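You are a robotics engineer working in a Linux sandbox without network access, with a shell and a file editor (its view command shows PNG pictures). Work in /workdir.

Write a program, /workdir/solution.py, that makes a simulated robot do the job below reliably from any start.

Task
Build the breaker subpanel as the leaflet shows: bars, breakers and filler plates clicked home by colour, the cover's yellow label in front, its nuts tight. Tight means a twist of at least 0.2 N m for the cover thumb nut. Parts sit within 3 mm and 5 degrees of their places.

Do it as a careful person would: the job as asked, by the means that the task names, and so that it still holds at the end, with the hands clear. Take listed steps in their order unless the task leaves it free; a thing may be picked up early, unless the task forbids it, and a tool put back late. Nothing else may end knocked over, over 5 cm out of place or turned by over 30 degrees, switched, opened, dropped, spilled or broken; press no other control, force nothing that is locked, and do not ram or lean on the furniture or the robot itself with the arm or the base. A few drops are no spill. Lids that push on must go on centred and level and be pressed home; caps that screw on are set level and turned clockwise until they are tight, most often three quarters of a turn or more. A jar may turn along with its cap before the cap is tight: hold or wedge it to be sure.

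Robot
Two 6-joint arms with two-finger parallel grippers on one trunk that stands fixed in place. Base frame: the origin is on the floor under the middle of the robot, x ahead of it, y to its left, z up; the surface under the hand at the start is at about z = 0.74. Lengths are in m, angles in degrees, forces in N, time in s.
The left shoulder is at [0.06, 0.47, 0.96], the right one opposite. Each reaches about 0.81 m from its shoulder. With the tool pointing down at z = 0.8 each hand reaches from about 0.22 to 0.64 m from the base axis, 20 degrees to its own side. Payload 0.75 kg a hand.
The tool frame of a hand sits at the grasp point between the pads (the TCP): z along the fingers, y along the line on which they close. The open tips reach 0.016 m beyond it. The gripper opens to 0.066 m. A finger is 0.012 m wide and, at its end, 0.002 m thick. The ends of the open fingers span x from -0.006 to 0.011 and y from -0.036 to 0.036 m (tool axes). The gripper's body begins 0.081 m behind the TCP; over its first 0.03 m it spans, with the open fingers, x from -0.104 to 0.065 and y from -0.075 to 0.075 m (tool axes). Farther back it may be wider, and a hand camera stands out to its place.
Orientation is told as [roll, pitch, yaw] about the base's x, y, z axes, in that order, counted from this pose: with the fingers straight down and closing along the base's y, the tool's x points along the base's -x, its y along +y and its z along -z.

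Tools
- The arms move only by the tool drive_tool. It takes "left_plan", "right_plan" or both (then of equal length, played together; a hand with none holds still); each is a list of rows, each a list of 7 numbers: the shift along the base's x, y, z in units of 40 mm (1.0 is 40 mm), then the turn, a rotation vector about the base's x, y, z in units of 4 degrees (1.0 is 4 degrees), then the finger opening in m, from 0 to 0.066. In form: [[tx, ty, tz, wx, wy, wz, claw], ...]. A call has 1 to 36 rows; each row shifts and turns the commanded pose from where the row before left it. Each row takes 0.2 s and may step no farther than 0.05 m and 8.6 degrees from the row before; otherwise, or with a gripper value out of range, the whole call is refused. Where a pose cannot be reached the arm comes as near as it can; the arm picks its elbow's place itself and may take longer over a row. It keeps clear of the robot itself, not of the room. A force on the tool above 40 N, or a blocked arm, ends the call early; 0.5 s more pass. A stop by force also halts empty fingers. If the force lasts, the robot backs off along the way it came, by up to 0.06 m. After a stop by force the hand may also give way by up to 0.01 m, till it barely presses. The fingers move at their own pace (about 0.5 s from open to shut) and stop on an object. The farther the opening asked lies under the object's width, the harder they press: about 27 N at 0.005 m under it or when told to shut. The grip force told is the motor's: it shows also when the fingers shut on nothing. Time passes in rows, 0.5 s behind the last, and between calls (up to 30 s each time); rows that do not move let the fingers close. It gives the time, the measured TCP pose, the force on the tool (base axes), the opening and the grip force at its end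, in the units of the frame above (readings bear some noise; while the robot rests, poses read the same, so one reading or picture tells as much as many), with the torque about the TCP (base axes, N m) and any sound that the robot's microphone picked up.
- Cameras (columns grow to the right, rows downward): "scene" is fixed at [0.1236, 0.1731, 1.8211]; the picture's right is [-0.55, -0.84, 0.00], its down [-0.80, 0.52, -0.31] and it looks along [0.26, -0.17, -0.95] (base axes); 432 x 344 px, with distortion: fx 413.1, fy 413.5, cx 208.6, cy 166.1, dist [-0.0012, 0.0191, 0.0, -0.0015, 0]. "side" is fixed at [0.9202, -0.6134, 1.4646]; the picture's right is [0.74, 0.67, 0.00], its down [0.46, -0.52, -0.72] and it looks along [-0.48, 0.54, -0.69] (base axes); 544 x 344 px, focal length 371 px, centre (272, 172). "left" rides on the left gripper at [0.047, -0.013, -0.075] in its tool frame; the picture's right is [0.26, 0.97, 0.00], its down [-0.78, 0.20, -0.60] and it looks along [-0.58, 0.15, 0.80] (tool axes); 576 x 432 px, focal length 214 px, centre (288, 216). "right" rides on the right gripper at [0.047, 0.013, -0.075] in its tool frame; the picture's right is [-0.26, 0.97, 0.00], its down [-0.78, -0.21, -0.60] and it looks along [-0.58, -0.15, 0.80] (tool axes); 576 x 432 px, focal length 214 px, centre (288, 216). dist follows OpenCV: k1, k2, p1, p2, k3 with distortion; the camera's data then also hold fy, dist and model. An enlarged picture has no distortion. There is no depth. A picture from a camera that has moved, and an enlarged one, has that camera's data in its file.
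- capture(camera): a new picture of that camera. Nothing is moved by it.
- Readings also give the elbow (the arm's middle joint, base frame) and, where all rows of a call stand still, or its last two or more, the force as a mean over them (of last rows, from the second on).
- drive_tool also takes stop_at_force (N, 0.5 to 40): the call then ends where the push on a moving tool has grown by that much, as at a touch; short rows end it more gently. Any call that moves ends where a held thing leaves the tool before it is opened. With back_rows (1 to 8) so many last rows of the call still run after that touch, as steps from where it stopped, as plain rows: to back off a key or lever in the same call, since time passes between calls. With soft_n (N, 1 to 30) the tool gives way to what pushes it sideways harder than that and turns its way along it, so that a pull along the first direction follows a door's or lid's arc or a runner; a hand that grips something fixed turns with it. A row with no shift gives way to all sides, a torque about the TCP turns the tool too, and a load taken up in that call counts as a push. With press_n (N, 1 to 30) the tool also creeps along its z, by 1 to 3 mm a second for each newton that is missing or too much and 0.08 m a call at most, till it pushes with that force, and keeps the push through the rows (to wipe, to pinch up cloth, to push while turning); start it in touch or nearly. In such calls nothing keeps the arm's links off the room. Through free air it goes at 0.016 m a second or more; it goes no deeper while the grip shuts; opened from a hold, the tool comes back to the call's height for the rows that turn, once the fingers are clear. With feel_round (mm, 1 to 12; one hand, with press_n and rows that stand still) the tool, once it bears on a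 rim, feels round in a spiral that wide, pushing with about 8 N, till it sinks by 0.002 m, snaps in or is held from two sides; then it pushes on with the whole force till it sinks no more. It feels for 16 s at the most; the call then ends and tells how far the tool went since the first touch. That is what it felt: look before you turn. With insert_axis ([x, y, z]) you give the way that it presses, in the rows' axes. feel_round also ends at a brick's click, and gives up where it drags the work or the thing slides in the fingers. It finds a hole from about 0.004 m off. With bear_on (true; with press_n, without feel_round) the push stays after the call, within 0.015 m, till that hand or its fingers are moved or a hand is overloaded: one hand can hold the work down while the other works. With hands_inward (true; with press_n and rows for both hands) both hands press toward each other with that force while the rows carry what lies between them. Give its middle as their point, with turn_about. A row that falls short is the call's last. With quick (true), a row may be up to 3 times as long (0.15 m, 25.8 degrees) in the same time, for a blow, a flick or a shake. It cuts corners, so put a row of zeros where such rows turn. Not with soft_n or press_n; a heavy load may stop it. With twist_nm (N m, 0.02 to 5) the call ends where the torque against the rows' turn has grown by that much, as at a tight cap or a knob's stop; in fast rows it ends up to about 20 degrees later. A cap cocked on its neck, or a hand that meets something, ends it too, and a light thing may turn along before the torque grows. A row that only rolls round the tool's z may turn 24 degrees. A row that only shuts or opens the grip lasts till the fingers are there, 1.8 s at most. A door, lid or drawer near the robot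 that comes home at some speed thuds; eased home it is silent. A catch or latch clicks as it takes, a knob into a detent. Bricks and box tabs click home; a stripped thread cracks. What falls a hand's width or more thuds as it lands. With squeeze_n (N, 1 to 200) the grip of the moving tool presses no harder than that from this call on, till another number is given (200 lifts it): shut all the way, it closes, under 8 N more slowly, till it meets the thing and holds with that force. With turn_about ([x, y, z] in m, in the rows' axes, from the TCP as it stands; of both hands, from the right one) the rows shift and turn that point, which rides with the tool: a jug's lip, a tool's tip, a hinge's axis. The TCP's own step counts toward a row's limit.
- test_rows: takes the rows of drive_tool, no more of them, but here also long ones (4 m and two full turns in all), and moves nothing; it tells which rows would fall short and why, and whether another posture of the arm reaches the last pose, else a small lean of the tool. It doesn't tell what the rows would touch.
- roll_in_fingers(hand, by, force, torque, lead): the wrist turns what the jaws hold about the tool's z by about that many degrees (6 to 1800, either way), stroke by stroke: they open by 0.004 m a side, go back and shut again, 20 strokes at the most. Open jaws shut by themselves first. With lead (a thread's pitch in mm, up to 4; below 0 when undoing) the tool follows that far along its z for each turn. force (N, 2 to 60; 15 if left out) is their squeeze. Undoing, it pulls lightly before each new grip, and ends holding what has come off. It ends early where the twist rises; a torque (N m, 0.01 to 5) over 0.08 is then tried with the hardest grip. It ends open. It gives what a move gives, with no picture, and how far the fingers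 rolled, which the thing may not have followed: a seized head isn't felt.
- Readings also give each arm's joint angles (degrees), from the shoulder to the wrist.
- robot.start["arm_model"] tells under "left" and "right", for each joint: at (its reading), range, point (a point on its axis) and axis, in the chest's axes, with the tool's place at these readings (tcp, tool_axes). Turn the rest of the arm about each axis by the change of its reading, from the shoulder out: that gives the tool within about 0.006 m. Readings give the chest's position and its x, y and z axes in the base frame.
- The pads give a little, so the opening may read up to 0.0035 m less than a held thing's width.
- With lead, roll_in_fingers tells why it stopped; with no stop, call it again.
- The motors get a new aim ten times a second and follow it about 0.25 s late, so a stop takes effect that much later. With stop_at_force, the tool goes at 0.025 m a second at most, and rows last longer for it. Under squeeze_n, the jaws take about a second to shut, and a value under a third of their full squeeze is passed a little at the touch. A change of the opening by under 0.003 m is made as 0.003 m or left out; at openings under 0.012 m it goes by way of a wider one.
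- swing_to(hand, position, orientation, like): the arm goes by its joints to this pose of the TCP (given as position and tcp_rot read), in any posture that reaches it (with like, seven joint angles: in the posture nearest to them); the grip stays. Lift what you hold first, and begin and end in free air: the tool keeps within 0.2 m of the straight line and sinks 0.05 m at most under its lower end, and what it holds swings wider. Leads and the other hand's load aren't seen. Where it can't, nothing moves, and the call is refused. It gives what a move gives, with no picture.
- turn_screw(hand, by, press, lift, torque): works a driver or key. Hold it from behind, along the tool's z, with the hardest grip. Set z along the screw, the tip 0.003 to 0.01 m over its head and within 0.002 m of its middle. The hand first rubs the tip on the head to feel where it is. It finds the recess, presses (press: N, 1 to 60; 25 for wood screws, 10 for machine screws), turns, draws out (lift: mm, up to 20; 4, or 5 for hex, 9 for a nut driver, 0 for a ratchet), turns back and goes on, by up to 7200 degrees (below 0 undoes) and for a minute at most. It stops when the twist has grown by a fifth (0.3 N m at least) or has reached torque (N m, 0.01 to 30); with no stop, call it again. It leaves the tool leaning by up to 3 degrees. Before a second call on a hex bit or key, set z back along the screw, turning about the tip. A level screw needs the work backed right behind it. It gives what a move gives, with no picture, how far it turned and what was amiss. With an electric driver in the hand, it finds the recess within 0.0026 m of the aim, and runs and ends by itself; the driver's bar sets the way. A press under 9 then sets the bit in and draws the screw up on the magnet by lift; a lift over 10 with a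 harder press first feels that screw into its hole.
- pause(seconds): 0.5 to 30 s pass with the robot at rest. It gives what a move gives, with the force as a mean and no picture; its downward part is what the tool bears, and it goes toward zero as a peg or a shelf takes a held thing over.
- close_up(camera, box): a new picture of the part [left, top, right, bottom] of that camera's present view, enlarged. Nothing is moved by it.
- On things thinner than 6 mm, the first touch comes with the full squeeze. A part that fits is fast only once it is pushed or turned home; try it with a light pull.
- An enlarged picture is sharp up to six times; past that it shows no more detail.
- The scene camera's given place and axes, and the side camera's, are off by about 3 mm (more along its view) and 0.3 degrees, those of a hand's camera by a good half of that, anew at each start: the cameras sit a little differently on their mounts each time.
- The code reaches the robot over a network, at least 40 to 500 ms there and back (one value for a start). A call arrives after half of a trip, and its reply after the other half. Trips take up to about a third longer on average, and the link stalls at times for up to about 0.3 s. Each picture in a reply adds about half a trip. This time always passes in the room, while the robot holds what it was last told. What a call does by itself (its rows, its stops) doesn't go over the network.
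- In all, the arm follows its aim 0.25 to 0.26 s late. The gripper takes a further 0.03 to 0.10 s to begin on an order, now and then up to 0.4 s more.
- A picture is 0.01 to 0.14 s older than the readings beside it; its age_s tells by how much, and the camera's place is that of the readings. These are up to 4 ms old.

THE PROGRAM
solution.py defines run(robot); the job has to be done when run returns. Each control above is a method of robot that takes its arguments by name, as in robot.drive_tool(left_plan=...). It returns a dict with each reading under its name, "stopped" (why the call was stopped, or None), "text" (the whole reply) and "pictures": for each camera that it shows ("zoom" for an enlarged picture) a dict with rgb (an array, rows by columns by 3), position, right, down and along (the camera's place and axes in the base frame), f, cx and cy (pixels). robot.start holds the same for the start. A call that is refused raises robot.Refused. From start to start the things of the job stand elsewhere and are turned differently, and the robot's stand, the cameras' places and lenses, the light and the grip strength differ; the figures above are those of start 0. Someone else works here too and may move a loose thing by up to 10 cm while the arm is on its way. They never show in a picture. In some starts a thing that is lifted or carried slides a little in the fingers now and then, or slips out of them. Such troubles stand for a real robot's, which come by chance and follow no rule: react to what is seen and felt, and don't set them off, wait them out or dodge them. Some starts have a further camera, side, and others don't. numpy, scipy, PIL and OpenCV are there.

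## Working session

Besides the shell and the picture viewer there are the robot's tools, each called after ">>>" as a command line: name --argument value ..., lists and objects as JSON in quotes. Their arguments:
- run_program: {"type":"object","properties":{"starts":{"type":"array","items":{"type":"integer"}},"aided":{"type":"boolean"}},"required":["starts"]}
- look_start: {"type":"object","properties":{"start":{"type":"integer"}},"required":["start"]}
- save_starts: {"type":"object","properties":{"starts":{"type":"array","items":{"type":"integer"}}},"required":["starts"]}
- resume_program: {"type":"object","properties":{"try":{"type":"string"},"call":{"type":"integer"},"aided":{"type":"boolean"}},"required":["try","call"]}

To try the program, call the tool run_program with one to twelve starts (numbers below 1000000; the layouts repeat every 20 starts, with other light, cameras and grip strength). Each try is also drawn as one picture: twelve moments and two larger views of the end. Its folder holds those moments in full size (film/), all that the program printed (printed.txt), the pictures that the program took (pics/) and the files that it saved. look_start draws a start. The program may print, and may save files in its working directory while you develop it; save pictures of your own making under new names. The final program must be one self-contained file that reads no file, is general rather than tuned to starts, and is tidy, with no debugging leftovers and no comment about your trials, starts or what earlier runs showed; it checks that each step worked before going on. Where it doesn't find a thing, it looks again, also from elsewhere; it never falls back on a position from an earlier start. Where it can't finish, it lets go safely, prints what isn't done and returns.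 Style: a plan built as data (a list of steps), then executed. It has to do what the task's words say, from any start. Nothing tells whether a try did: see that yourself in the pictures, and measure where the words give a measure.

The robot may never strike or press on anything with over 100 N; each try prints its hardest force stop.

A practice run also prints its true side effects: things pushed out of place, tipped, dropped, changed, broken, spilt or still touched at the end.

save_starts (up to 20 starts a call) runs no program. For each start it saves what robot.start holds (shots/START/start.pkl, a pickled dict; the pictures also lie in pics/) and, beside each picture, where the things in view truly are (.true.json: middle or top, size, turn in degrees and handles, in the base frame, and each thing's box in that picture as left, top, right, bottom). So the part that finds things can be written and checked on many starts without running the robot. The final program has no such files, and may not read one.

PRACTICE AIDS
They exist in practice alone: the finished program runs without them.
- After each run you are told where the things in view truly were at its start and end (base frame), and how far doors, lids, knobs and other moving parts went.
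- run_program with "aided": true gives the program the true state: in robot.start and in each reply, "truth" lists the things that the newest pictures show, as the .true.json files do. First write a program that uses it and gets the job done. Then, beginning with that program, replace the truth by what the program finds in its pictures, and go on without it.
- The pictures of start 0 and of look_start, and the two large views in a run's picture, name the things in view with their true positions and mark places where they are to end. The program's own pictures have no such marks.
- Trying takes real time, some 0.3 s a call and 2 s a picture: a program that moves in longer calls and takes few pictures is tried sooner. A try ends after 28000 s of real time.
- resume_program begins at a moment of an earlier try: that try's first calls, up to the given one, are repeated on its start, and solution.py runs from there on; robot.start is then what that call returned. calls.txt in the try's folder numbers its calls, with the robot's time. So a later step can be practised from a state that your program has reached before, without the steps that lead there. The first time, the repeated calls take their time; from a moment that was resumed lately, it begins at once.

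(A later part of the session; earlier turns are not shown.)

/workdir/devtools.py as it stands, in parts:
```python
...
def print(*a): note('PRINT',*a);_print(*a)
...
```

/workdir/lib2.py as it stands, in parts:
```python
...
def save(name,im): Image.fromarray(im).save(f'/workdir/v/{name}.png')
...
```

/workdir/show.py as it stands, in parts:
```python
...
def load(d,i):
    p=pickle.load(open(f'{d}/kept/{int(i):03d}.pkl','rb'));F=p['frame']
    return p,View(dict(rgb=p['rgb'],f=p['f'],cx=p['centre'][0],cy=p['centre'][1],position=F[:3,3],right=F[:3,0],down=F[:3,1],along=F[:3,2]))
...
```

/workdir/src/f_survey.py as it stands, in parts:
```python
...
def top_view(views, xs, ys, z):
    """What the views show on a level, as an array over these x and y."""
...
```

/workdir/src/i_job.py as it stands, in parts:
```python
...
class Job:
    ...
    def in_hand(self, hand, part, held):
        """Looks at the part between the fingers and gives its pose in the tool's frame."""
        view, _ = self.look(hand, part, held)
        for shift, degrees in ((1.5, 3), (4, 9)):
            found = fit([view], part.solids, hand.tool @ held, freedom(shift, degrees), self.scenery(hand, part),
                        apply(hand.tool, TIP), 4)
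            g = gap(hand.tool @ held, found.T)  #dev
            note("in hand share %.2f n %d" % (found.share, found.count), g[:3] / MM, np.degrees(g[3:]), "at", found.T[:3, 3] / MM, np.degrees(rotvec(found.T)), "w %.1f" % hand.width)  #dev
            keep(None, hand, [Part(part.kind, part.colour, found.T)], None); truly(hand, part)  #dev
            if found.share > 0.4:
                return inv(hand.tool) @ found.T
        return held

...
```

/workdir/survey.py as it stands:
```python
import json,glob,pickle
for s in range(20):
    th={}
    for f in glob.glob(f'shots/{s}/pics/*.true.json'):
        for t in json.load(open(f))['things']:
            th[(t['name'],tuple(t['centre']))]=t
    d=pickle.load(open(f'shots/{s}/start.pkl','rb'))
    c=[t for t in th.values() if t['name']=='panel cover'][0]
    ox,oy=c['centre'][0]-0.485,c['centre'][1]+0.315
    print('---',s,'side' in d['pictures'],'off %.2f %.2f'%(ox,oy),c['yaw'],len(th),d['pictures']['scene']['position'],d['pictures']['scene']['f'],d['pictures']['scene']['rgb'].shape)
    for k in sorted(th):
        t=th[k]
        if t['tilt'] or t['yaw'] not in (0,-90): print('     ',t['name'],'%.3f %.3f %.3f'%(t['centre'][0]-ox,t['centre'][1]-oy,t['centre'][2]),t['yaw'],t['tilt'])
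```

```bash
cd /workdir; for s in 5 1; do grep -v "pic \|look share\|short\|^press" runs/022_start$s/log.txt | grep -B9 -A3 "slipped out" | cut -c1-200; echo =========; done; python3 survey.py
```

```text
sight yellow main share 0.75 n 134 like 0.89 [-0.2  1.0 -0.8] [-0.7  0.1  0.9]
      TRUE main breaker [-170.0  236.0   26.0] yaw 32.0 tilt 90 foot 0
land [-0.6  2.1 -0.9]
land [-1.2  2.8 -2.0]
land [-0.2  2.2  0.1]
gripped 43.7 expected 43.4
F0 [2.1 1.4 8.8]
   heard/stopped None stopped in row 6 (left hand): the held thing left the tool; the commanded pose is now the measured one []
lifted [ 2.4  0.0 -4.2] [ 0.1 -0.2  0.3] F [-2.1  0.8  0.1] w 0.0
PRINT yellow main: it has slipped out; looking again
stock: searched [('bar', 'white'), ('main', 'yellow')] 2 have 20 [('yellow main', np.False_, array([-169.0,  252.0])), ('white bar', np.False_, array([ -73.0, -324.0]))]

HOP yellow main L cost 54 left w 57.6 lean 0 0 [-177.9  219.1   25.4] [-192.0  130.5   25.4] t 513.1
--

HOP red breaker U cost 29 left w 12 lean 0 0 [-153.8  304.5    0.0] [-160.0  200.0    0.0] t 685.5
sight red breaker share 0.71 n 86 like 0.87 [-0.2  0.6 -0.3] [-0.1 -0.0  0.6]
      TRUE twenty amp breaker [-154.0  305.0   34.0] yaw -90.0 tilt 0 foot 0
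land [-0.4 -0.3  0.0]
gripped 12.5 expected 12
F0 [0.3 0.8 5.4]
lifted [-1.7 -1.0  1.1] [ 0.0 -0.0 -0.2] F [ 1.3 -0.2 -5.0] w 12.1
   heard/stopped thud stopped in row 13 (left hand): the held thing left the tool; the commanded pose is now the measured one []
PRINT red breaker: it has slipped out; looking again
stock: searched [('bar', 'white'), ('breaker', 'red')] 2 have 20 [('red breaker', np.True_, array([-154.5,  239.3])), ('white bar', np.False_, array([ -73.0, -323.8]))]

HOP red breaker U cost 29 left w 12 lean 0 0 [-154.5  239.3   -0.0] [-160.0  200.0    0.0] t 759.6
--

HOP green breaker U cost 28 left w 12 lean 20 20 [ 69.8 244.7   0.0] [-145.0  160.0    0.0] t 817.3
sight green breaker share 0.72 n 120 like 0.76 [ 0.5  0.7 -1.3] [-0.1 -0.2 -0.5]
      TRUE thirty amp breaker [ 70.0 245.0  34.0] yaw -90.0 tilt 0 foot 0
land [-0.5  0.3  0.3]
gripped 12.1 expected 12
F0 [-0.1  0.4  6.6]
   heard/stopped None stopped in row 5 (left hand): the held thing left the tool; the commanded pose is now the measured one []
lifted [ -1.8  -0.3 -10.1] [-0.0  0.2 -0.1] F [-1.9 -0.5 -1.0] w 0.0
PRINT green breaker: it has slipped out; looking again
stock: searched [('bar', 'white'), ('breaker', 'red'), ('breaker', 'green')] 4 have 20 [('red breaker', np.False_, array([ 71.4, 351.5])), ('green breaker', np.False_, array([ 61.8, 278.6])), ('blue b

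HOP green breaker L cost 39 left w 43.4 lean 20 70 [ 58.2 244.7  12.3] [-175.0   80.0    0.0] t 903.6
--

HOP blue breaker U cost 24 left w 12 lean 0 0 [-42.1 184.7   0.0] [-145.0   80.0    0.0] t 967.0
sight blue breaker share 0.72 n 89 like 0.87 [-0.5  0.5 -0.2] [-0.1  0.0  0.3]
      TRUE fifteen amp breaker [-42.0 185.0  34.0] yaw -90.0 tilt 0 foot 0
land [ 0.4 -0.7 -0.4]
gripped 12.1 expected 12
F0 [-2.3  2.2  4.8]
   heard/stopped None stopped in row 5 (left hand): the held thing left the tool; the commanded pose is now the measured one []
lifted [ -0.6   0.0 -19.9] [ 0.1  0.1 -0.1] F [ 2.9 -2.6  0.1] w 0.0
PRINT blue breaker: it has slipped out; looking again
stock: searched [('bar', 'white')] 1 have 20 [('white bar', np.False_, array([ -73.1, -324.0]))]

HOP blue breaker U cost 24 left w 12 lean 0 0 [-41.6 186.1  -0.2] [-145.0   80.0    0.0] t 1056.8
=========

HOP green breaker U cost 39 left w 12 lean 30 30 [ 69.9 245.1   0.0] [-175.0   40.0    0.0] t 394.2
sight green breaker share 0.71 n 116 like 0.83 [-0.4  1.3 -1.7] [ 0.1  0.0 -0.0]
      TRUE thirty amp breaker [ 70.0 245.0  34.0] yaw -90.0 tilt 0 foot 0
land [ 0.1 -0.6  0.3]
gripped 12.3 expected 12
F0 [-4.5  0.8  4.7]
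   heard/stopped None stopped in row 5 (left hand): the held thing left the tool; the commanded pose is now the measured one []
lifted [ -0.9   0.8 -15.7] [0.1 0.2 0.0] F [ 6.5 -2.9  1.2] w 0.0
PRINT green breaker: it has slipped out; looking again
stock: searched [('bar', 'white'), ('breaker', 'green'), ('breaker', 'blue')] 3 have 20 [('white bar', np.False_, array([-101.5, -325.9])), ('blue breaker', np.True_, array([ 70.1, 163.1])), ('green b

HOP green breaker U cost 36 left w 12 lean 0 0 [-154.1  365.3    0.0] [-175.0   80.0    0.0] t 468.2
=========
--- 0 True off 0.00 0.00 -90.0 16 [0.1236 0.1731 1.8211] 413.1 (344, 432, 3)
      ground bar 0.326 -0.021 0.758 27.0 90
      main breaker 0.328 0.214 0.778 38.0 90
      twenty amp breaker 0.345 0.318 0.764 35.0 90
--- 1 True off 0.10 0.00 -90.0 16 [0.2878 0.3517 1.9715] 430.2 (344, 432, 3)
      neutral bar 0.337 0.100 0.758 27.0 90
      twenty amp breaker 0.329 0.308 0.764 19.0 90
--- 2 True off 0.05 0.05 -90.0 16 [0.6739 0.4216 2.1448] 472.2 (344, 432, 3)
      cover thumb nut 0.313 -0.201 0.759 -59.0 0
      main breaker 0.349 0.217 0.778 13.0 90
      thirty amp breaker 0.542 0.238 0.764 33.0 90
--- 3 True off 0.05 0.00 -90.0 16 [ 0.4894 -0.1421  2.2222] 442.9 (344, 432, 3)
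--- 4 True off 0.00 -0.05 -90.0 16 [0.1664 0.0989 1.8397] 389.6 (344, 432, 3)
      main breaker 0.348 0.248 0.778 34.0 90
      thirty amp breaker 0.542 0.245 0.764 19.0 90
--- 5 True off 0.05 -0.05 -90.0 16 [ 0.7036 -0.2167  1.8516] 360.8 (344, 432, 3)
      ground bar 0.335 -0.031 0.758 29.0 90
      main breaker 0.320 0.241 0.778 38.0 90
      neutral bar 0.304 0.104 0.758 145.0 90
      thirty amp breaker 0.318 0.379 0.764 78.0 90
--- 6 True off 0.00 0.00 -90.0 16 [ 0.5569 -0.295   2.2166] 455.3 (344, 432, 3)
      cover thumb nut 0.300 -0.208 0.759 -99.0 0
      cover thumb nut 0.303 -0.142 0.759 -8.0 0
      fifteen amp breaker 0.556 0.381 0.764 75.0 90
      ground bar 0.317 -0.016 0.758 85.0 90
--- 7 True off 0.05 0.05 -90.0 16 [ 0.6844 -0.1011  2.2047] 472.2 (344, 432, 3)
      cover thumb nut 0.303 -0.207 0.759 53.0 0
      ground bar 0.306 0.032 0.758 -177.0 90
      neutral bar 0.309 0.137 0.758 57.0 90
--- 8 True off 0.00 0.10 -90.0 16 [ 0.4831 -0.1197  2.2147] 439.0 (344, 432, 3)
      cover thumb nut 0.300 -0.207 0.759 139.0 0
      thirty amp breaker 0.548 0.249 0.764 38.0 90
--- 9 True off 0.00 -0.05 -90.0 16 [0.196  0.114  1.8607] 411.5 (344, 432, 3)
      main breaker 0.357 0.224 0.778 13.0 90
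      twenty amp breaker 0.442 0.381 0.764 33.0 90
--- 10 True off 0.00 0.05 -90.0 16 [-0.0224  0.3036  2.1306] 472.2 (344, 432, 3)
      fifteen amp breaker 0.538 0.365 0.764 35.0 90
      main breaker 0.346 0.239 0.778 13.0 90
      thirty amp breaker 0.344 0.378 0.764 47.0 90
--- 11 True off 0.05 0.00 -90.0 16 [ 0.9221 -0.0259  2.1369] 472.2 (344, 432, 3)
      cover thumb nut 0.315 -0.201 0.759 10.0 0
--- 12 True off 0.00 0.00 -90.0 16 [0.0872 0.2396 1.8252] 416.7 (344, 432, 3)
      cover thumb nut 0.297 -0.208 0.759 -81.0 0
      fifteen amp breaker 0.549 0.375 0.764 63.0 90
      ground bar 0.318 -0.009 0.758 63.0 90
--- 13 True off 0.05 0.00 -90.0 16 [ 0.6935 -0.0138  2.2032] 472.2 (344, 432, 3)
      fifteen amp breaker 0.552 0.197 0.764 71.0 90
      neutral bar 0.318 0.119 0.758 161.0 90
--- 14 True off 0.00 -0.05 -90.0 16 [ 0.5771 -0.0898  1.8512] 383.0 (344, 432, 3)
      main breaker 0.332 0.239 0.778 13.0 90
      twenty amp breaker 0.556 0.303 0.764 33.0 90
--- 15 True off 0.05 0.10 -90.0 16 [ 0.2363 -0.2383  1.8199] 323.5 (344, 432, 3)
      neutral bar 0.304 0.142 0.758 -170.0 90
--- 16 True off 0.00 0.00 -90.0 16 [0.0695 0.2079 2.1684] 472.2 (344, 432, 3)
      cover thumb nut 0.301 -0.144 0.759 142.0 0
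--- 17 True off 0.00 -0.05 -90.0 16 [ 0.64   -0.1641  2.2166] 472.2 (344, 432, 3)
      cover thumb nut 0.304 -0.212 0.759 19.0 0
      twenty amp breaker 0.445 0.363 0.764 19.0 90
--- 18 True off 0.00 -0.05 -90.0 16 [ 0.5503 -0.0857  1.8682] 386.8 (344, 432, 3)
      cover thumb nut 0.334 -0.164 0.759 -3.0 0
      fifteen amp breaker 0.568 0.357 0.764 23.0 90
      main breaker 0.323 0.243 0.778 14.0 90
      neutral bar 0.324 0.132 0.758 27.0 90
      twenty amp breaker 0.348 0.321 0.786 -72.0 0
--- 19 True off 0.10 0.00 -90.0 16 [ 0.3134 -0.3379  1.8204] 329.6 (344, 432, 3)
      cover thumb nut 0.300 -0.138 0.759 -129.0 0
      fifteen amp breaker 0.427 0.204 0.764 98.0 90
      main breaker 0.313 0.215 0.778 25.0 90
      neutral bar 0.303 0.110 0.758 40.0 90
```

```bash
cd /workdir; cat src/f_survey.py; head -30 runs/022_start5/calls.txt | cut -c1-200
```

```text
# ---------------------------------------------------------------- finding things with the fixed camera

def top_view(views, xs, ys, z):
    """What the views show on a level, as an array over these x and y."""
    points = np.stack(np.broadcast_arrays(xs[:, None], ys[None], z), -1)
    image, best = np.full(points.shape, 100, np.float32), np.zeros(points.shape[:2])
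    for view in views:
        pixels = view.project(points)
        margin = np.minimum(pixels, view.size - pixels).min(-1)
        better = margin > best
        image[better], best[better] = view.colours(pixels)[better], margin[better]
    return image


def features(colours):
    """Two channels of hue, in which board, table and shadows are nearly alike, and one of brightness."""
    r, g, b = np.moveaxis(np.log(np.asarray(colours, np.float32) + 15), -1, 0)
    return np.stack([r - g, b - (r + g) / 2, 0.5 * np.maximum(np.maximum(r, g), b)], -1)


def correlation(image, template, mask):
    """Normalised correlation, with a mask for each channel. Flat stretches of the image score low."""
    def sums(values, kernel):
        return cv2.matchTemplate(np.ascontiguousarray(values), np.ascontiguousarray(kernel), cv2.TM_CCORR)
    area = mask.sum((0, 1))
    template = template - (template * mask).sum((0, 1)) / area
    own_spread = (template ** 2 * mask).sum()
    spread = sums(image ** 2, mask) - sum(sums(image[..., c], mask[..., c]) ** 2 / area[c] for c in range(3))
    return sums(image, template * mask) / np.sqrt(own_spread * (np.maximum(spread, 0) + 0.1 * own_spread))


def masks(body, ring):
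    """Hue counts on a body and round it, brightness on the body alone."""
    body = body.astype(np.float32)
    wider = cv2.dilate(body, np.ones((2 * ring + 1,) * 2))
    return np.dstack([wider, wider, body])


def likenesses(views, solids, rest, period, span, grain, count, level=None):
    """The poses, with a score for each, at which the views look most like this body seen from above."""
    corners = apply(rest, np.vstack([solid.corners for solid in solids]))
    middle = (corners.min(0) + corners.max(0)) / 2 * [1, 1, 0]
    half = int(np.linalg.norm((corners - middle)[:, :2], axis=1).max() / grain) + 4
    steps = np.arange(-half, half + 1) * grain
    grid = np.stack(np.broadcast_arrays(steps[:, None], steps[None], -10.0), -1)
    depth, colour, _ = cast(middle + 10 * Z, grid.reshape(-1, 3), placed(solids, rest))
    height = 10 - 10 * depth
    colour[~np.isfinite(depth)] = BOARD
    if level is None:
        level = np.median(height[colour.max(1) > 140])
    layers = [cv2.GaussianBlur(features(colour).reshape(grid.shape), (0, 0), 0.8),
              masks((height > level - 0.02).reshape(grid.shape[:2]), 2)]
    xs, ys = [np.arange(low - half * grain, high + half * grain, grain) for low, high in span]
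    image = cv2.GaussianBlur(features(top_view(views, xs, ys, level)), (0, 0), 0.6)
    yaws = np.arange(0, period, 10 if half * grain < 0.06 else 6)
    scores = [correlation(image, *[cv2.warpAffine(layer, cv2.getRotationMatrix2D((half, half), float(yaw), 1),
                                                  grid.shape[:2]) for layer in layers]) for yaw in yaws]
    best, which = np.max(scores, 0), np.argmax(scores, 0)
    peaks = np.argwhere(best == cv2.dilate(best, np.ones((9, 9))))
    return [(best[i, j], pose((xs[i + half], ys[j + half], 0), turn(Z, yaws[which[i, j]])) @ shifted(rest, -middle))
            for i, j in sorted(peaks, key=lambda peak: -best[tuple(peak)])[:count]]


def resemblance(view, part, others):
    """How well the picture agrees with the part at its pose (up to 1), leaving out what others hide."""
    pixels = np.clip(view.project(apply(part.T, part.corners)), 0, view.size)
    low, high = pixels.min(0), pixels.max(0)
    step = max((high - low).max(), 10) / 50
    grid = np.stack(np.meshgrid(*[np.arange(a - 5 * step, b + 5 * step, step) for a, b in zip(low, high)]), -1)
    depth, colour = expected_colours(view, grid.reshape(-1, 2), placed(part.solids, part.T))
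    behind, backdrop = expected_colours(view, grid.reshape(-1, 2), others)
    body = depth < behind
    colour[~body] = backdrop[~body]
    mask = masks(body.reshape(grid.shape[:2]), 4) * view.shows(grid)[..., None]
    if mask[..., 2].sum() < 20:
        return 0.0
    expected, seen = [cv2.GaussianBlur(features(c).reshape(mask.shape), (0, 0), 0.8) for c in (colour, view.colours(grid))]
    return float(correlation(seen, expected, mask)[0, 0])


def framing(view, points):
    """The box for a close-up that holds these points."""
    pixels = view.project(points)
    low, high = pixels.min(0), pixels.max(0)
    half = np.clip(((high - low) / view.size).max(), 1 / 6, 1) * view.size / 2
    middle = np.clip((low + high) / 2, half, view.size - half)
    return [int(v) for v in (*(middle - half), *(middle + half))]


def region(middle, half):
    return np.asarray(middle) + np.array([(i, j, k) for i in BOTH for j in BOTH for k in BOTH]) * half


class Overview:
    """The fixed camera, with its place told by the box: `base` takes the robot's base frame to the box's."""

    def __init__(self, robot, camera):
        self.robot, self.camera = robot, camera
        self.correction = self.base = pose(-Z * (TABLE + BOARD_THICK * MM))

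    def whole(self):
        return View(self.robot.capture(camera=self.camera)["pictures"][self.camera], self.correction)

    def close_up(self, points):
        box = framing(View(self.robot.start["pictures"][self.camera], self.correction), points)
        return View(self.robot.close_up(camera=self.camera, box=box)["pictures"]["zoom"], self.correction)

    def find_box(self):
        for _, T in likenesses([self.whole()], BOX, np.eye(4), 360, [(0.25, 0.8), (-0.4, 0.4)], 5 * MM, 3, 0.025):
            view = self.close_up(apply(T, region((0, 0, 0.03), (0.13, 0.17, 0.03))))
            found = fit([view], BOX, T, freedom([8, 8, 3], [0.3, 0.3, 2.5]), placed(BENCH, T))
            found = fit([view], BOX, found.T, freedom(3, 0.3), placed(BENCH, T))
            if found.share > 0.5:
                self.correction = inv(found.T) @ self.correction
                self.base = inv(pose(found.T[:3, 3], turn(Z, heading(found.T[:3, 0])))) @ self.base
                return True
        return False

    def tiles(self):
        return [self.close_up(region((x, y, 0.03), (0.11, 0.13, 0.03)))
                for y in np.linspace(-0.46, 0.38, 5) for x in (-0.16, 0.05)]


TABLE = 0.74
SEARCHED = [(-0.235, 0.17), (-0.59, 0.51)]


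def tint_of(views, part, others):
    """How much the coloured faces of a breaker look like each colour, as far as they can be seen."""
    points = apply(part.T, np.vstack([region((0, 0, 0.063), (0.002, 0.004, 0.003)),
                                      region((0, 0, 0.0577), (0.016, 0.009, 0))]))
    seen = []
    for view in views:
        pixels = view.project(points)
        _, colour, _ = cast(view.eye, view.rays(pixels), placed(part.solids, part.T) + others)
        shown = view.shows(pixels, 2) & (colour == COLOURS[part.colour]).all(1)
        seen += list(view.colours(pixels)[shown])
    hue = np.log(np.reshape(seen, (-1, 3)) + 15)
    hue = (hue - hue.mean(1, keepdims=True)).sum(0) / (len(seen) + 2)
    return {name: hue @ unit(np.log(tint) - np.log(tint).mean()) for name, tint in COLOURS.items()}


def over_box(place):
    return (np.abs(place[:2]) < (0.11, 0.155)).all()


def overlapping(a, b):
    return any((solid.planes[:, :3] @ apply(inv(p.T), q.middle) - solid.planes[:, 3] < 4 * MM).all()
               for p, q in ((a, b), (b, a)) for solid in p.solids) or np.linalg.norm(a.middle - b.middle) < 0.015


def nearest(views, part):
    """The views that show a part best."""
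    views = sorted(views, key=lambda view: np.linalg.norm(view.project(part.middle) - view.size / 2))
    return views[:4 if part.kind == "cover" else 1]


def merit(views, part, scenery):
    """Fits a part that lies flat to the views, and tells how well they bear it out."""
    found = fit(nearest(views, part), part.solids, part.T, freedom([3, 3, 0], [0, 0, 4]), scenery, part.middle, 4, 400)
    part.T = found.T
    return resemblance(nearest(views, part)[0], part, scenery) + found.share / 2


def still_there(views, part, parts):
    scenery = placed(BOX + BENCH, np.eye(4)) + solids_of(other for other in parts if other is not part)
    return part.T[2, 3] < 0.04 and merit(views, part, scenery) > 0.95


def survey(views, wanted, known):
    """Finds the wanted parts, a list of (kind, colour), among the known ones. Gives those that it has found."""
    scenery = placed(BOX + BENCH, np.eye(4)) + solids_of(known)
    sightings = []
    for kind, colour in sorted(set(wanted)):
        count = 3 + [*wanted, *[(part.kind, part.colour) for part in known]].count((kind, colour))
        for rest, period in rests(kind, colour):
            grain = (4 if kind == "cover" else 2) * MM
            for score, T in likenesses(views, model(kind, colour), rest, period, SEARCHED, grain, count):
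                part = Part(kind, colour, T)
                if score < 0.4 or over_box(part.middle) or any(overlapping(part, other) for other in known):
                    continue
                part.T = shifted(T, Z * ground(part.middle))
                sightings.append((merit(views, part, scenery), part))
    parts = []
    for score, part in sorted(sightings, key=lambda sighting: -sighting[0]):
        room = sum(kind == part.kind for kind, _ in wanted) > sum(other.kind == part.kind for other in parts)
        if score > 0.85 and room and not any(overlapping(part, other) for other in parts):
            parts.append(part)
    breakers, colours = [part for part in parts if part.kind == "breaker"], [c for k, c in wanted if k == "breaker"]
    if breakers:
        tints = [tint_of(views, part, scenery + solids_of(p for p in parts if p is not part)) for part in breakers]
        for i, j in zip(*linear_sum_assignment([[-tint[colour] for colour in colours] for tint in tints])):
            breakers[i].colour = colours[j]
    return parts
1 1.0 s swing_to
2 6.3 s drive_tool
3 7.4 s swing_to
4 12.2 s drive_tool
5 12.6 s capture
6 13.8 s close_up
7 15.4 s close_up
8 15.9 s close_up
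9 16.4 s close_up
10 16.9 s close_up
11 17.5 s close_up
12 18.0 s close_up
13 18.5 s close_up
14 19.0 s close_up
15 19.5 s close_up
16 20.1 s close_up
17 48.5 s drive_tool
18 48.9 s capture
19 53.1 s drive_tool
20 53.4 s capture
21 58.6 s drive_tool
22 58.9 s capture
23 67.3 s drive_tool
24 69.4 s drive_tool
25 69.7 s capture
26 71.8 s drive_tool
27 73.2 s drive_tool
28 74.7 s drive_tool
29 76.3 s drive_tool
30 77.8 s drive_tool
```

```bash
cd /workdir; for s in 5 1 3 0; do echo == $s; grep "^HOP\|^in hand\|slipped" runs/022_start$s/log.txt | awk '/^HOP/{h=$2" "$3" "$4" "$11" "$12; n=0; next} /slipped/{print h, "SLIP"; next} {if(n++==0) print h, $0}' | sed 's/in hand share//; s/ at .*w/ w/' | grep -v " bar " | cut -c1-110; done | awk '{printf "%s\n",$0}' | head -120
```

```text
== 5
yellow main L 20 70 SLIP
yellow main L 0 0  0.76 n 167 [0.3 0.5 3.2] [-4.5  3.5  0.7] w 57.7
yellow main L 30 60  0.80 n 219 [-0.4  1.2  0.0] [-0.1  0.1  0.3] w 43.7
yellow main U 50 50  0.69 n 185 [-1.3  2.2 -0.1] [ 0.0  0.1 -0.3] w 38.6
red breaker U 0 0  0.74 n 97 [ 0.6  2.9 -0.8] [ 0.2 -0.9 -0.2] w 12.1
red breaker U 40 40  0.68 n 176 [ 0.5  0.1 -0.8] [ 0.2 -0.4 -0.5] w 14.0
red breaker U 0 0 SLIP
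red breaker U 0 0  0.83 n 106 [-1.4 -0.5  0.3] [-0.0  0.2 -0.4] w 12.1
red breaker U 45 45  0.73 n 142 [-0.8  0.7 -1.6] [0.6 0.0 0.4] w 12.1
green breaker U 20 20 SLIP
green breaker L 20 70  0.79 n 161 [-1.4  0.0 -1.9] [-2.9  3.5 -1.7] w 43.3
green breaker U 40 40  0.68 n 95 [-1.1  0.3  0.1] [-0.2  0.4  1.5] w 12.1
blue breaker U 0 0 SLIP
blue breaker U 0 0  0.62 n 70 [-2.8  0.7  0.1] [ 0.4  1.6 -0.2] w 12.1
blue breaker U 30 30  0.59 n 92 [0.7 1.5 0.4] [ 0.9 -0.3  0.8] w 12.1
blue breaker U 30 30  0.73 n 124 [-0.5  0.8 -0.4] [-1.4  0.5 -0.2] w 12.1
red breaker U 30 30  0.67 n 93 [ 3.0  2.2 -4.2] [ 1.0 -3.7 -0.3] w 12.1
blue breaker U 40 40  0.86 n 36 [ 0.4  1.9 -0.4] [ 0.2  0.1 -0.5] w 12.1
green breaker L 45 45  0.66 n 119 [-0.7  2.2  0.6] [ 1.2  0.7 -0.3] w 43.3
green breaker U 20 20  0.60 n 79 [1.5 0.3 0.0] [-0.1 -1.5 -0.0] w 12.1
red breaker L 50 40  0.73 n 222 [-0.8  2.0 -0.6] [-0.1  0.3 -0.0] w 43.3
red breaker U 20 20  0.65 n 88 [1.4 0.4 0.2] [ 0.1 -0.9  0.4] w 12.1
blue breaker L 40 50  0.78 n 227 [-0.6  1.3 -0.8] [-0.4  0.5 -0.4] w 43.3
blue breaker U 10 10  0.57 n 83 [ 0.5  2.5 -0.4] [ 1.6 -0.8  0.4] w 12.1
cover [np.float64(13.8), np.float64(13.2), [-33.0 0.0  0.86 n 444 [-0.4  0.0  0.4] [-0.1  0.1  0.1] w 38.6
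silver nut U 0 0  0.65 n 21 [ 0.2  0.0 -1.2] [0.2 0.4 0.1] w 24.2
silver nut U 35 35  0.81 n 36 [ 0.3  0.5 -0.0] [-0.3 -0.1  0.1] w 25.0
silver nut U 30 30  0.75 n 28 [-0.2 -0.4 -1.8] [-0.4  1.0  0.1] w 24.2
silver nut U 0 0  0.79 n 35 [ 0.9  0.7 -0.1] [0.7 0.1 0.5] w 25.0
silver nut U 0 0  0.78 n 32 [ 0.1  0.7 -0.0] [0.3 0.3 0.8] w 24.6
silver nut U 35 35  0.75 n 25 [ 1.1  1.0 -0.3] [ 0.8  0.7 -0.3] w 24.6
orange filler U 25 25  0.79 n 27 [-1.1  0.3 -0.4] [1.8 1.2 0.4] w 10.9
orange filler U 10 10  0.49 n 31 [ 0.2  0.4 -1.8] [ 0.5 -0.9  0.6] w 10.9
== 1
yellow main U 50 50  0.64 n 94 [-1.1 -0.5 -1.8] [ 0.6  0.4 -0.2] w 38.6
red breaker U 60 60  0.54 n 118 [-0.9 -1.3 -5.6] [-0.1  1.1 -0.1] w 12.0
red breaker U 0 0  0.77 n 85 [ 0.2 -0.1 -1.1] [ 0.6 -0.3 -0.5] w 12.3
red breaker U 50 50  0.65 n 179 [ 1.3  0.1 -0.3] [ 0.3 -0.4  0.0] w 14.0
green breaker U 30 30 SLIP
green breaker U 0 0  0.76 n 78 [ 0.5 -0.7 -0.8] [ 0.4 -0.2 -0.1] w 12.3
green breaker U 50 50  0.63 n 178 [0.2 0.3 0.5] [ 0.5 -0.1 -0.4] w 14.3
blue breaker U 10 10  0.81 n 129 [ 0.2  0.0 -0.7] [0.8 0.3 0.1] w 12.3
blue breaker U 45 45  0.65 n 179 [-0.1 -0.2 -0.1] [ 0.5  0.4 -0.1] w 14.0
blue breaker U 30 30  0.59 n 92 [ 0.5 -1.5 -0.5] [-0.0  0.2  0.3] w 12.3
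red breaker U 30 30  0.43 n 100 [-1.7 -6.5 -4.9] [-5.2 -0.9 -0.8] w 12.3
blue breaker U 40 40  0.68 n 98 [ 0.6  3.3 -1.6] [ 4.1 -1.1 -0.5] w 12.3
green breaker L 25 25  0.49 n 89 [ 2.5 -6.5  0.9] [-0.5 -1.3 -0.5] w 57.4
green breaker L 40 50  0.72 n 172 [0.9 4.5 2.5] [ 3.1 -0.3 -0.8] w 43.1
red breaker L 20 20  0.58 n 110 [ 3.7  0.8 -0.8] [-0.9 -2.0  0.9] w 43.1
red breaker L 40 50  0.72 n 134 [0.7 1.0 2.4] [ 0.1 -0.5 -0.2] w 43.1
blue breaker U 0 0  0.71 n 84 [ 1.8 -0.7 -0.2] [-0.1 -0.0 -0.3] w 12.3
blue breaker U 35 35  0.65 n 94 [-0.7  1.2  0.4] [0.7 0.1 0.6] w 12.3
cover [np.float64(27.8), np.float64(24.7), [-33.0 -48.0  0.84 n 403 [0.9 0.1 1.1] [-0.2  0.1 -0.1] w 38.6
silver nut U 10 10  0.84 n 32 [ 0.4  0.4 -0.7] [0.4 1.0 0.2] w 24.9
silver nut U 45 45  0.69 n 27 [ 0.4 -1.2 -1.2] [ 0.8 -0.0 -0.2] w 24.9
silver nut U 45 45  0.61 n 23 [ 0.4  0.3 -0.7] [-0.1  0.3 -0.2] w 24.1
orange filler U 40 40  0.65 n 19 [ 1.1  1.4 -0.6] [-0.9 -0.3 -0.1] w 10.6
orange filler U 40 40  0.83 n 21 [2.1 1.8 0.5] [ 1.7 -2.9  0.2] w 10.6
== 3
yellow main U 35 35  0.59 n 144 [-0.2 -0.0 -0.2] [-1.0 -0.2 -0.9] w 38.6
red breaker U 50 50  0.61 n 33 [-2.8  2.7 -0.1] [ 0.9  1.2 -1.0] w 12.2
red breaker U 50 50  0.58 n 32 [-1.0  1.8  0.0] [ 0.4  1.1 -0.8] w 12.2
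green breaker U 10 10  0.81 n 133 [-0.4  1.7  0.0] [-0.3  0.3  0.2] w 12.2
green breaker U 40 40  0.66 n 165 [ 0.0 -0.5  0.5] [-0.3  0.1  0.1] w 14.2
blue breaker U 0 0  0.78 n 97 [ 0.8  1.3 -1.1] [-0.6 -0.8 -0.2] w 12.2
blue breaker U 35 35  0.66 n 154 [ 0.5 -0.4  0.7] [-0.2 -0.1 -0.2] w 14.2
blue breaker U 10 10  0.56 n 83 [ 2.6 -0.1  1.3] [-1.3 -1.7 -0.4] w 12.2
red breaker U 20 20  0.66 n 85 [0.8 0.8 0.3] [-0.5 -0.8 -0.1] w 12.2
blue breaker U 30 30  0.67 n 88 [-0.7  1.3  0.6] [0.6 0.7 0.6] w 12.2
green breaker U 40 40  0.80 n 35 [-2.7  2.5  0.1] [ 1.5  0.2 -0.4] w 12.2
red breaker U 35 35  0.63 n 88 [-1.9  1.5  1.2] [ 0.5 -0.7  0.0] w 12.2
blue breaker U 0 0  0.72 n 95 [-2.6  0.1 -0.4] [-0.1  1.2 -0.4] w 12.2
blue breaker U 20 20  0.54 n 75 [ 2.6 -1.1 -0.2] [-0.6 -1.6  0.2] w 12.2
cover [np.float64(18.0), np.float64(16.8), [-33.0 0.0  0.82 n 412 [-0.3  0.4 -0.1] [ 0.1  0.1 -0.0] w 38.6
silver nut U 0 0  0.74 n 21 [ 0.1  0.2 -0.0] [0.0 1.1 0.1] w 24.1
silver nut U 50 50  0.71 n 26 [ 0.2 -0.3 -0.1] [-0.0 -0.1  0.2] w 24.1
silver nut U 35 35  0.79 n 27 [ 0.3 -0.2 -0.1] [-0.3  0.2  0.1] w 24.1
silver nut U 0 0  0.77 n 31 [-0.7 -0.2 -0.7] [1.3 0.3 0.8] w 24.8
silver nut U 30 30  0.56 n 20 [ 0.5  0.3 -0.7] [ 0.5  0.5 -0.0] w 24.1
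orange filler U 40 40  0.71 n 21 [ 0.4 -0.2 -0.2] [ 1.8 -0.3  0.4] w 10.9
orange filler U 40 40  0.59 n 20 [ 0.0 -0.4 -0.4] [-1.3  1.8  0.5] w 10.9
== 0
yellow main L 40 50  0.68 n 151 [-1.5  1.8 -0.9] [0.8 1.0 0.0] w 43.7
red breaker U 35 35  0.66 n 94 [ 2.0  1.2 -0.8] [-0.7 -1.2 -0.6] w 12.2
red breaker U 40 40  0.72 n 37 [-1.8  2.7 -0.5] [ 0.9  1.4 -0.5] w 12.2
green breaker U 50 50  0.60 n 33 [-0.2  3.8  0.1] [ 1.4  0.6 -0.3] w 12.2
blue breaker U 0 0  0.58 n 77 [-3.1  2.9 -0.4] [ 1.2  2.5 -0.7] w 12.2
blue breaker U 30 30  0.52 n 78 [-2.0 -1.9  0.2] [-1.5  1.2  0.4] w 12.2
blue breaker U 0 0  0.57 n 64 [1.2 1.1 0.1] [-0.5 -0.8 -0.2] w 12.2
red breaker U 10 10  0.63 n 87 [ 0.0  1.2 -0.4] [-0.5 -0.0 -0.3] w 12.2
blue breaker U 20 20  0.53 n 74 [-0.8  2.7  1.7] [1.2 0.9 0.3] w 12.2
green breaker U 20 20  0.54 n 69 [-1.5  3.8  0.9] [2.0 1.4 0.8] w 12.2
red breaker L 50 40  0.69 n 212 [-0.9  2.7 -1.2] [ 1.0 -0.1 -0.0] w 43.4
red breaker U 20 20  0.63 n 95 [ 1.0 -0.7  1.0] [-1.1 -0.9  0.7] w 12.2
blue breaker U 40 40  0.76 n 38 [-0.6  3.2  0.0] [ 1.5  0.2 -0.2] w 12.2
cover [np.float64(13.1), np.float64(11.7), [-33.0 0.0  0.81 n 397 [-0.1  0.5  0.2] [-0.1  0.2 -0.0] w 38.5
silver nut U 0 0  0.75 n 21 [-0.1  0.8 -0.6] [0.0 0.4 0.4] w 25.0
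silver nut U 30 30  0.65 n 21 [ 0.5  1.2 -0.9] [-0.2  0.3 -0.0] w 25.0
silver nut U 20 20  0.74 n 27 [0.6 0.5 0.3] [-0.4  0.2 -0.0] w 24.2
silver nut U 0 0  0.80 n 29 [-0.7  0.6 -0.8] [-0.9  0.3 -0.0] w 24.2
silver nut U 20 20  0.40 n 14 [1.3 0.7 0.8] [ 0.1  0.0 -0.1] w 24.4
orange filler U 25 25  0.77 n 28 [-0.8 -1.0 -1.3] [-3.0  0.8  0.1] w 10.9
orange filler U 0 0  0.67 n 39 [ 0.4  1.1 -0.7] [-0.3 -0.9  0.2] w 10.9
```

```bash
cd /workdir; grep -v "pic \|look share\|short\|^press\|^F0\|^turned" runs/022_start1/log.txt | awk '/fingers do not get to it/{p++} {a[NR]=$0} END{for(i=1;i<=NR;i++) if(a[i]~/nut: the fingers do not/){for(j=i-12;j<i+14;j++) print a[j]}}' | cut -c1-180; echo; grep -v "pic \|look share\|short\|^press\|^F0\|^turned" runs/022_start5/log.txt | grep -B10 -A14 "nut: the fingers do not" | cut -c1-180; grep -m3 -A2 "green bar: it is not" runs/022_start3/log.txt | cut -c1-200; grep -B6 "green bar: it is not" runs/022_start3/log.txt | cut -c1-200
```

```text
      TRUE cover thumb nut [  94.0 -138.0   69.0] yaw 15.0 tilt 0 foot 62
RESULT silver nut [ 1.8 -0.1  4.5] [ 0.5 -0.0 -0.2]
stroke 420.0 352.5 45.00000000000001
sight silver nut share 0.23 n 10 like 0.29 [ 0.1 -0.2 -1.4] [ 0.0 -0.3 -0.0]
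      TRUE cover thumb nut [  88.0 -141.0   63.0] yaw 60.0 tilt 0 foot 56

HOP silver nut U cost 27 right w 25.6 lean 0 0 [-165.9 -339.0   -0.0] [-145.0  -80.0    0.0] t 1943.5
sight silver nut share 0.94 n 34 like 0.83 [-3.1 -2.5 -1.0] [0.0 0.0 0.0]
land [-0.7 16.3  4.6]
land [-0.5 12.8  4.8]
land [-1.2  6.2 -3.6]
land [ 0.4  8.5 -4.3]
PRINT silver nut: the fingers do not get to it; looking again
stock: searched [('bar', 'white'), ('nut', 'silver')] 2 have 20 [('white bar', np.False_, array([117.2,  86.2])), ('silver nut', np.True_, array([ -83.6, -326.8]))]

HOP silver nut U cost 27 right w 25.6 lean 0 0 [ -83.6 -326.8    0.0] [-145.0  -80.0    0.0] t 1968.5
sight silver nut share 0.20 n 7 like 0.34 [ 0.5 -2.5 -0.0] [-0.0  0.0  0.0]
PRINT silver nut: it is not where it was; looking again
stock: searched [('nut', 'silver')] 1 have 20 [('silver nut', np.True_, array([ -83.7, -326.8]))]

HOP silver nut U cost 27 right w 25.6 lean 0 0 [ -83.7 -326.8    0.0] [-145.0  -80.0    0.0] t 1989.5
sight silver nut share 0.23 n 8 like 0.35 [ 0.9 -2.4 -0.1] [-0.0  0.0  0.0]
PRINT silver nut: it is not where it was; looking again
stock: searched [('nut', 'silver')] 1 have 20 [('silver nut', np.True_, array([ -83.7, -326.8]))]

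HOP silver nut U cost 27 right w 25.6 lean 0 0 [ -83.7 -326.8    0.0] [-145.0  -80.0    0.0] t 2007.1

sight steel cover share 0.88 n 260 like 0.87 [-0.1 -0.3  0.1] [0.0 0.2 0.1]
      TRUE panel cover [ 0.0 -1.0 63.0] yaw -90.0 tilt 0 foot 54
RESULT steel cover [-0.2 -0.6 -0.3] [ 0.0 -0.0  0.1]

HOP silver nut U cost 9 right w 25.6 lean 0 0 [-172.9 -334.3    0.0] [ -89.0 -134.0   56.0] t 1639.5
sight silver nut share 0.98 n 33 like 0.81 [ 0.0  0.3 -0.5] [-0.0  0.0 -0.0]
land [ 3.1 -3.1 -2.9]
land [ 2.5 -1.7 -2.9]
land [ 1.5 -0.2 -2.8]
land [ 1.4 -1.2 -3.4]
PRINT silver nut: the fingers do not get to it; looking again
stock: searched [('bar', 'white')] 1 have 19 []

HOP silver nut U cost 9 right w 25.6 lean 0 0 [-172.9 -334.3   -0.5] [ -89.0 -134.0   56.0] t 1671.8
sight silver nut share 0.99 n 33 like 0.81 [ 0.2  0.6 -0.3] [-0.0  0.0  0.0]
land [ 2.7 -1.8 -2.8]
land [-0.4  0.7 -1.8]
land [ 0.2 -0.3 -1.4]
gripped 24.2 expected 25.6
lifted [-0.1 -1.7  0.6] [ 0.1 -0.2 -0.1] F [-0.5  0.2 -5.7] w 24.2
in hand share 0.65 n 21 [ 0.2  0.0 -1.2] [0.2 0.4 0.1] at [ -90.9 -132.8   89.1] [ 0.3  0.2 30.2] w 24.2
land [-0.7  0.5  1.8]
land [-1.3 -1.1  2.0]
land [-0.6  0.6  1.7]
lowered [0.5 0.4 4.6] [ 0.3 -0.2  0.0]
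PRINT green bar: it is not where it was; looking again
stock: searched [('bar', 'green')] 1 have 20 [('green bar', np.True_, array([-140.2,  -96.2]))]
PRINT green bar: no way to it; looking again
   [pic 7 t 120]
   look share 0.83 n 579 [-0.5  1.0  1.0]
   [pic 8 t 126]
   look share 0.81 n 152 [-0.4  0.5  0.3]
   [pic 9 t 133]
sight green bar share 0.01 n 1 like 0.05 [1.5 0.1 0.0] [-0.0  0.0  0.9]
PRINT green bar: it is not where it was; looking again
```

```bash
cd /workdir
ls runs/022_start0/pics | tail -30; python3 - <<'E'
import pickle,glob
import numpy as np
for f in sorted(glob.glob('/workdir/runs/022_start0/kept/*.pkl'))[-22:]:
    k=pickle.load(open(f,'rb'));print(f[-7:],k['side'],np.round(k['tool'][:3,3]*1000))
E
```

```text
713_left.json
713_left.png
721_left.json
721_left.png
730_left.json
730_left.png
776_left.json
776_left.png
782_right.json
782_right.png
792_right.json
792_right.png
798_right.json
798_right.png
880_right.json
880_right.png
885_right.json
885_right.png
891_right.json
891_right.png
897_right.json
897_right.png
902_left.json
902_left.png
912_left.json
912_left.png
918_left.json
918_left.png
995_left.json
995_left.png
084.pkl left [-176. -158.   50.]
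085.pkl left [-94. 137. 108.]
086.pkl left [-92. 137. 110.]
087.pkl left [-89. 137.  75.]
088.pkl right [-173. -218.   48.]
089.pkl right [  86. -136.  104.]
090.pkl right [  90. -135.  108.]
091.pkl right [  89. -134.   76.]
092.pkl right [-172. -275.   46.]
093.pkl right [-173.  -78.   41.]
094.pkl right [-173.  -77.   50.]
095.pkl left [-173.  -79.   50.]
096.pkl left [ 89. 133. 112.]
097.pkl left [ 89. 132. 107.]
098.pkl left [ 85. 134.  75.]
099.pkl right [-166. -445.   62.]
100.pkl right [ 37. -84. 110.]
101.pkl right [ 35. -80. 111.]
102.pkl right [-164. -394.   65.]
103.pkl right [-124. -393.   64.]
104.pkl right [-39. -85. 111.]
105.pkl right [-39. -79. 115.]
```

```bash
cd /workdir; ls runs/022_start0/pics | grep -v "left\|right" | tail -24; cat t20.py; cat show.py; cat build.py; cat runs/022_start0/pics/$(ls runs/022_start0/pics | grep -v "left\|right" | grep json | tail -1)
```

```text
269_zoom.json
269_zoom.png
270_zoom.json
270_zoom.png
522_zoom.json
522_zoom.png
523_zoom.json
523_zoom.png
524_zoom.json
524_zoom.png
525_zoom.json
525_zoom.png
526_zoom.json
526_zoom.png
527_zoom.json
527_zoom.png
528_zoom.json
528_zoom.png
529_zoom.json
529_zoom.png
530_zoom.json
530_zoom.png
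531_zoom.json
531_zoom.png
"""offline planner test: t20.py N... (one arg = verbose)"""
import sys,glob,pickle,time
exec(''.join(open(f).read() for f in sorted(glob.glob('/workdir/src/*.py'))))
exec(open('/workdir/devtools.py').read());print=_print;note=lambda *a:None
def kit(s): o=OFF[s%20];return pose((.49+o[0],.005+o[1],.752))
class R: pass
def desc(h,T):
    t=T@h.grasp.T;q=np.degrees(h.hand.inverse(t));return '(%4d,%4d) ln%2d s%.3f q%4d%4d%5d'%(*(T[:2,3]*1000),degrees_apart(t[:3,2],-Z),h.hand.stretch(t),*q[3:])
def setup(s):
    r=R();r.start=pickle.load(open(f'shots/{s%20}/start.pkl','rb'));job=Job(r);job.overview.base=inv(kit(s))
    for h in job.hands: h.base=job.overview.base
    job.parts=[Part(*p) for p in pickle.load(open(f'v/parts{s}.pkl','rb'))];return job
if __name__=='__main__':
  for s in map(int,sys.argv[1:]):
    job=setup(s);n=0;T0=time.time()
    for step in PLAN:
        for k in range(5):
            t0=time.time()
            try: p,h=job.choose(step)
            except Setback as e:
                p=[p for p in job.parts if not p.home and (p.kind,p.colour)==step[:2]][0];print(s,'NO WAY',p,step.place[:2,3]*1000);p.T=step.place;p.home=True;break
            n+=1
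            if len(sys.argv)==2 or (step.kind=='filler' and step.place[0,3]>0) or (p.kind=='bar' and not p.upright) or h.hand.stretch(h.end@h.grasp.T)>.58: print(s,'%-14s'%p,'UL'[not p.upright],h.hand.side[0],'w%d'%h.grasp.width,desc(h,h.start),'->',desc(h,h.end),'%.1fs'%(time.time()-t0))
            p.T=h.then
            if h.last:
                p.home=True;p.T=step.place
                if p.kind=='nut': g,y=stroke(h.hand,p,job.relief(p));print(s,'   nut',p.T[:2,3]*1000,h.hand.side,'stroke',y[0]-y[-1],'lean %.0f'%degrees_apart(g.T[:3,2],-Z))
                break
    print(s,'hops',n,'%.0fs'%(time.time()-T0))
"""show.py RUNDIR cols scale idx... : kept pictures with the fitted outlines"""
import sys,glob
exec(''.join(open(f).read() for f in sorted(glob.glob('/workdir/src/*.py'))))
import pickle
from PIL import Image
src=open('/workdir/lib2.py').read();exec(src[src.index('def draw'):src.index('OFF=')])
def load(d,i):
    p=pickle.load(open(f'{d}/kept/{int(i):03d}.pkl','rb'));F=p['frame']
    return p,View(dict(rgb=p['rgb'],f=p['f'],cx=p['centre'][0],cy=p['centre'][1],position=F[:3,3],right=F[:3,0],down=F[:3,1],along=F[:3,2]))
if __name__=='__main__':
    d=glob.glob('/workdir/runs/'+sys.argv[1])[0];ims=[];sc=float(sys.argv[3])
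    for i in sys.argv[4:]:
        p,v=load(d,i);fing=placed(finger_model(p['width']),p['tool'])
        outs=[Outline(v,model(k,c),T,fing+placed(BOX+BENCH,np.eye(4)),4) for k,c,T in p['fits'][-1:]] or [Outline(v,BOX,np.eye(4),fing+[s for k,c,T,h in p['parts'] for s in placed(model(k,c),T)])]
        im=draw(v,outs,sc);cv2.putText(im,str(i),(5,20),0,.7,(255,255,0),2);ims.append(im)
    Image.fromarray(tile(ims,int(sys.argv[2]))).save('/workdir/v/m.png')
"""build.py [final | devfile]"""
import sys,glob
s=''.join(open(f).read() for f in sorted(glob.glob('/workdir/src/*.py')))
if sys.argv[1:]==['final']: s=''.join(l for l in s.splitlines(True) if not l.rstrip().endswith('#dev'))
else: s+=open('/workdir/devtools.py').read()+''.join(open(f).read() for f in sys.argv[1:])
compile(s,'solution.py','exec');open('/workdir/solution.py','w').write(s);print(len(s.splitlines()),'lines')
{"position": [0.1236, 0.1731, 1.8211], "right": [-0.5451, -0.8383, 0.0], "down": [-0.7964, 0.5179, -0.3124], "along": [0.2619, -0.1703, -0.9499], "f": 1091.2, "cx": 552.0, "cy": 66.1, "age_s": 0.036}
```

```bash
cd /workdir; cat > t24.py <<'E'
import sys,glob,pickle,json
exec(''.join(open(f).read() for f in sorted(glob.glob('/workdir/src/*.py'))))
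from PIL import Image
exec(open('show.py').read().split("import pickle")[1].split("if __name__")[0].replace("from PIL import Image",""))
ims=[]
for d,idx in (('runs/022_start0',[92,103]),('runs/022_start5',[])):
  for i in idx:
    p,v=load(d,i)
    xs=np.arange(-.21,.13,.0005);ys=np.arange(-.49,-.14,.0005)
    for z in (0.012,):
        im=top_view([v],xs,ys,z).astype(np.uint8).copy()
        for x in range(-200,130,20): cv2.putText(im,str(x),(0,int((x+210)*2)+4),0,.35,(255,255,0));cv2.line(im,(30,(x+210)*2),(36,(x+210)*2),(255,255,0))
        for y in range(-480,-140,20): cv2.putText(im,str(-y),((y+490)*2-10,12),0,.35,(255,255,0));cv2.line(im,((y+490)*2,14),((y+490)*2,20),(255,255,0))
        ims.append(im)
Image.fromarray(np.hstack(ims)).save('v/m.png')
fs=sorted(glob.glob('runs/022_start0/pics/*zoom.png'),key=lambda f:int(f.split('/')[-1].split('_')[0]))[-10:]
print(fs)
Image.fromarray(np.vstack([np.hstack([np.array(Image.open(f).convert('RGB')) for f in fs[k:k+2]]) for k in (0,2)])).save('v/m2.png')
E
python3 t24.py
```

```text
['runs/022_start0/pics/1024_zoom.png', 'runs/022_start0/pics/1025_zoom.png', 'runs/022_start0/pics/1026_zoom.png', 'runs/022_start0/pics/1027_zoom.png', 'runs/022_start0/pics/1028_zoom.png', 'runs/022_start0/pics/1029_zoom.png', 'runs/022_start0/pics/1030_zoom.png', 'runs/022_start0/pics/1031_zoom.png', 'runs/022_start0/pics/1032_zoom.png', 'runs/022_start0/pics/1033_zoom.png']
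```

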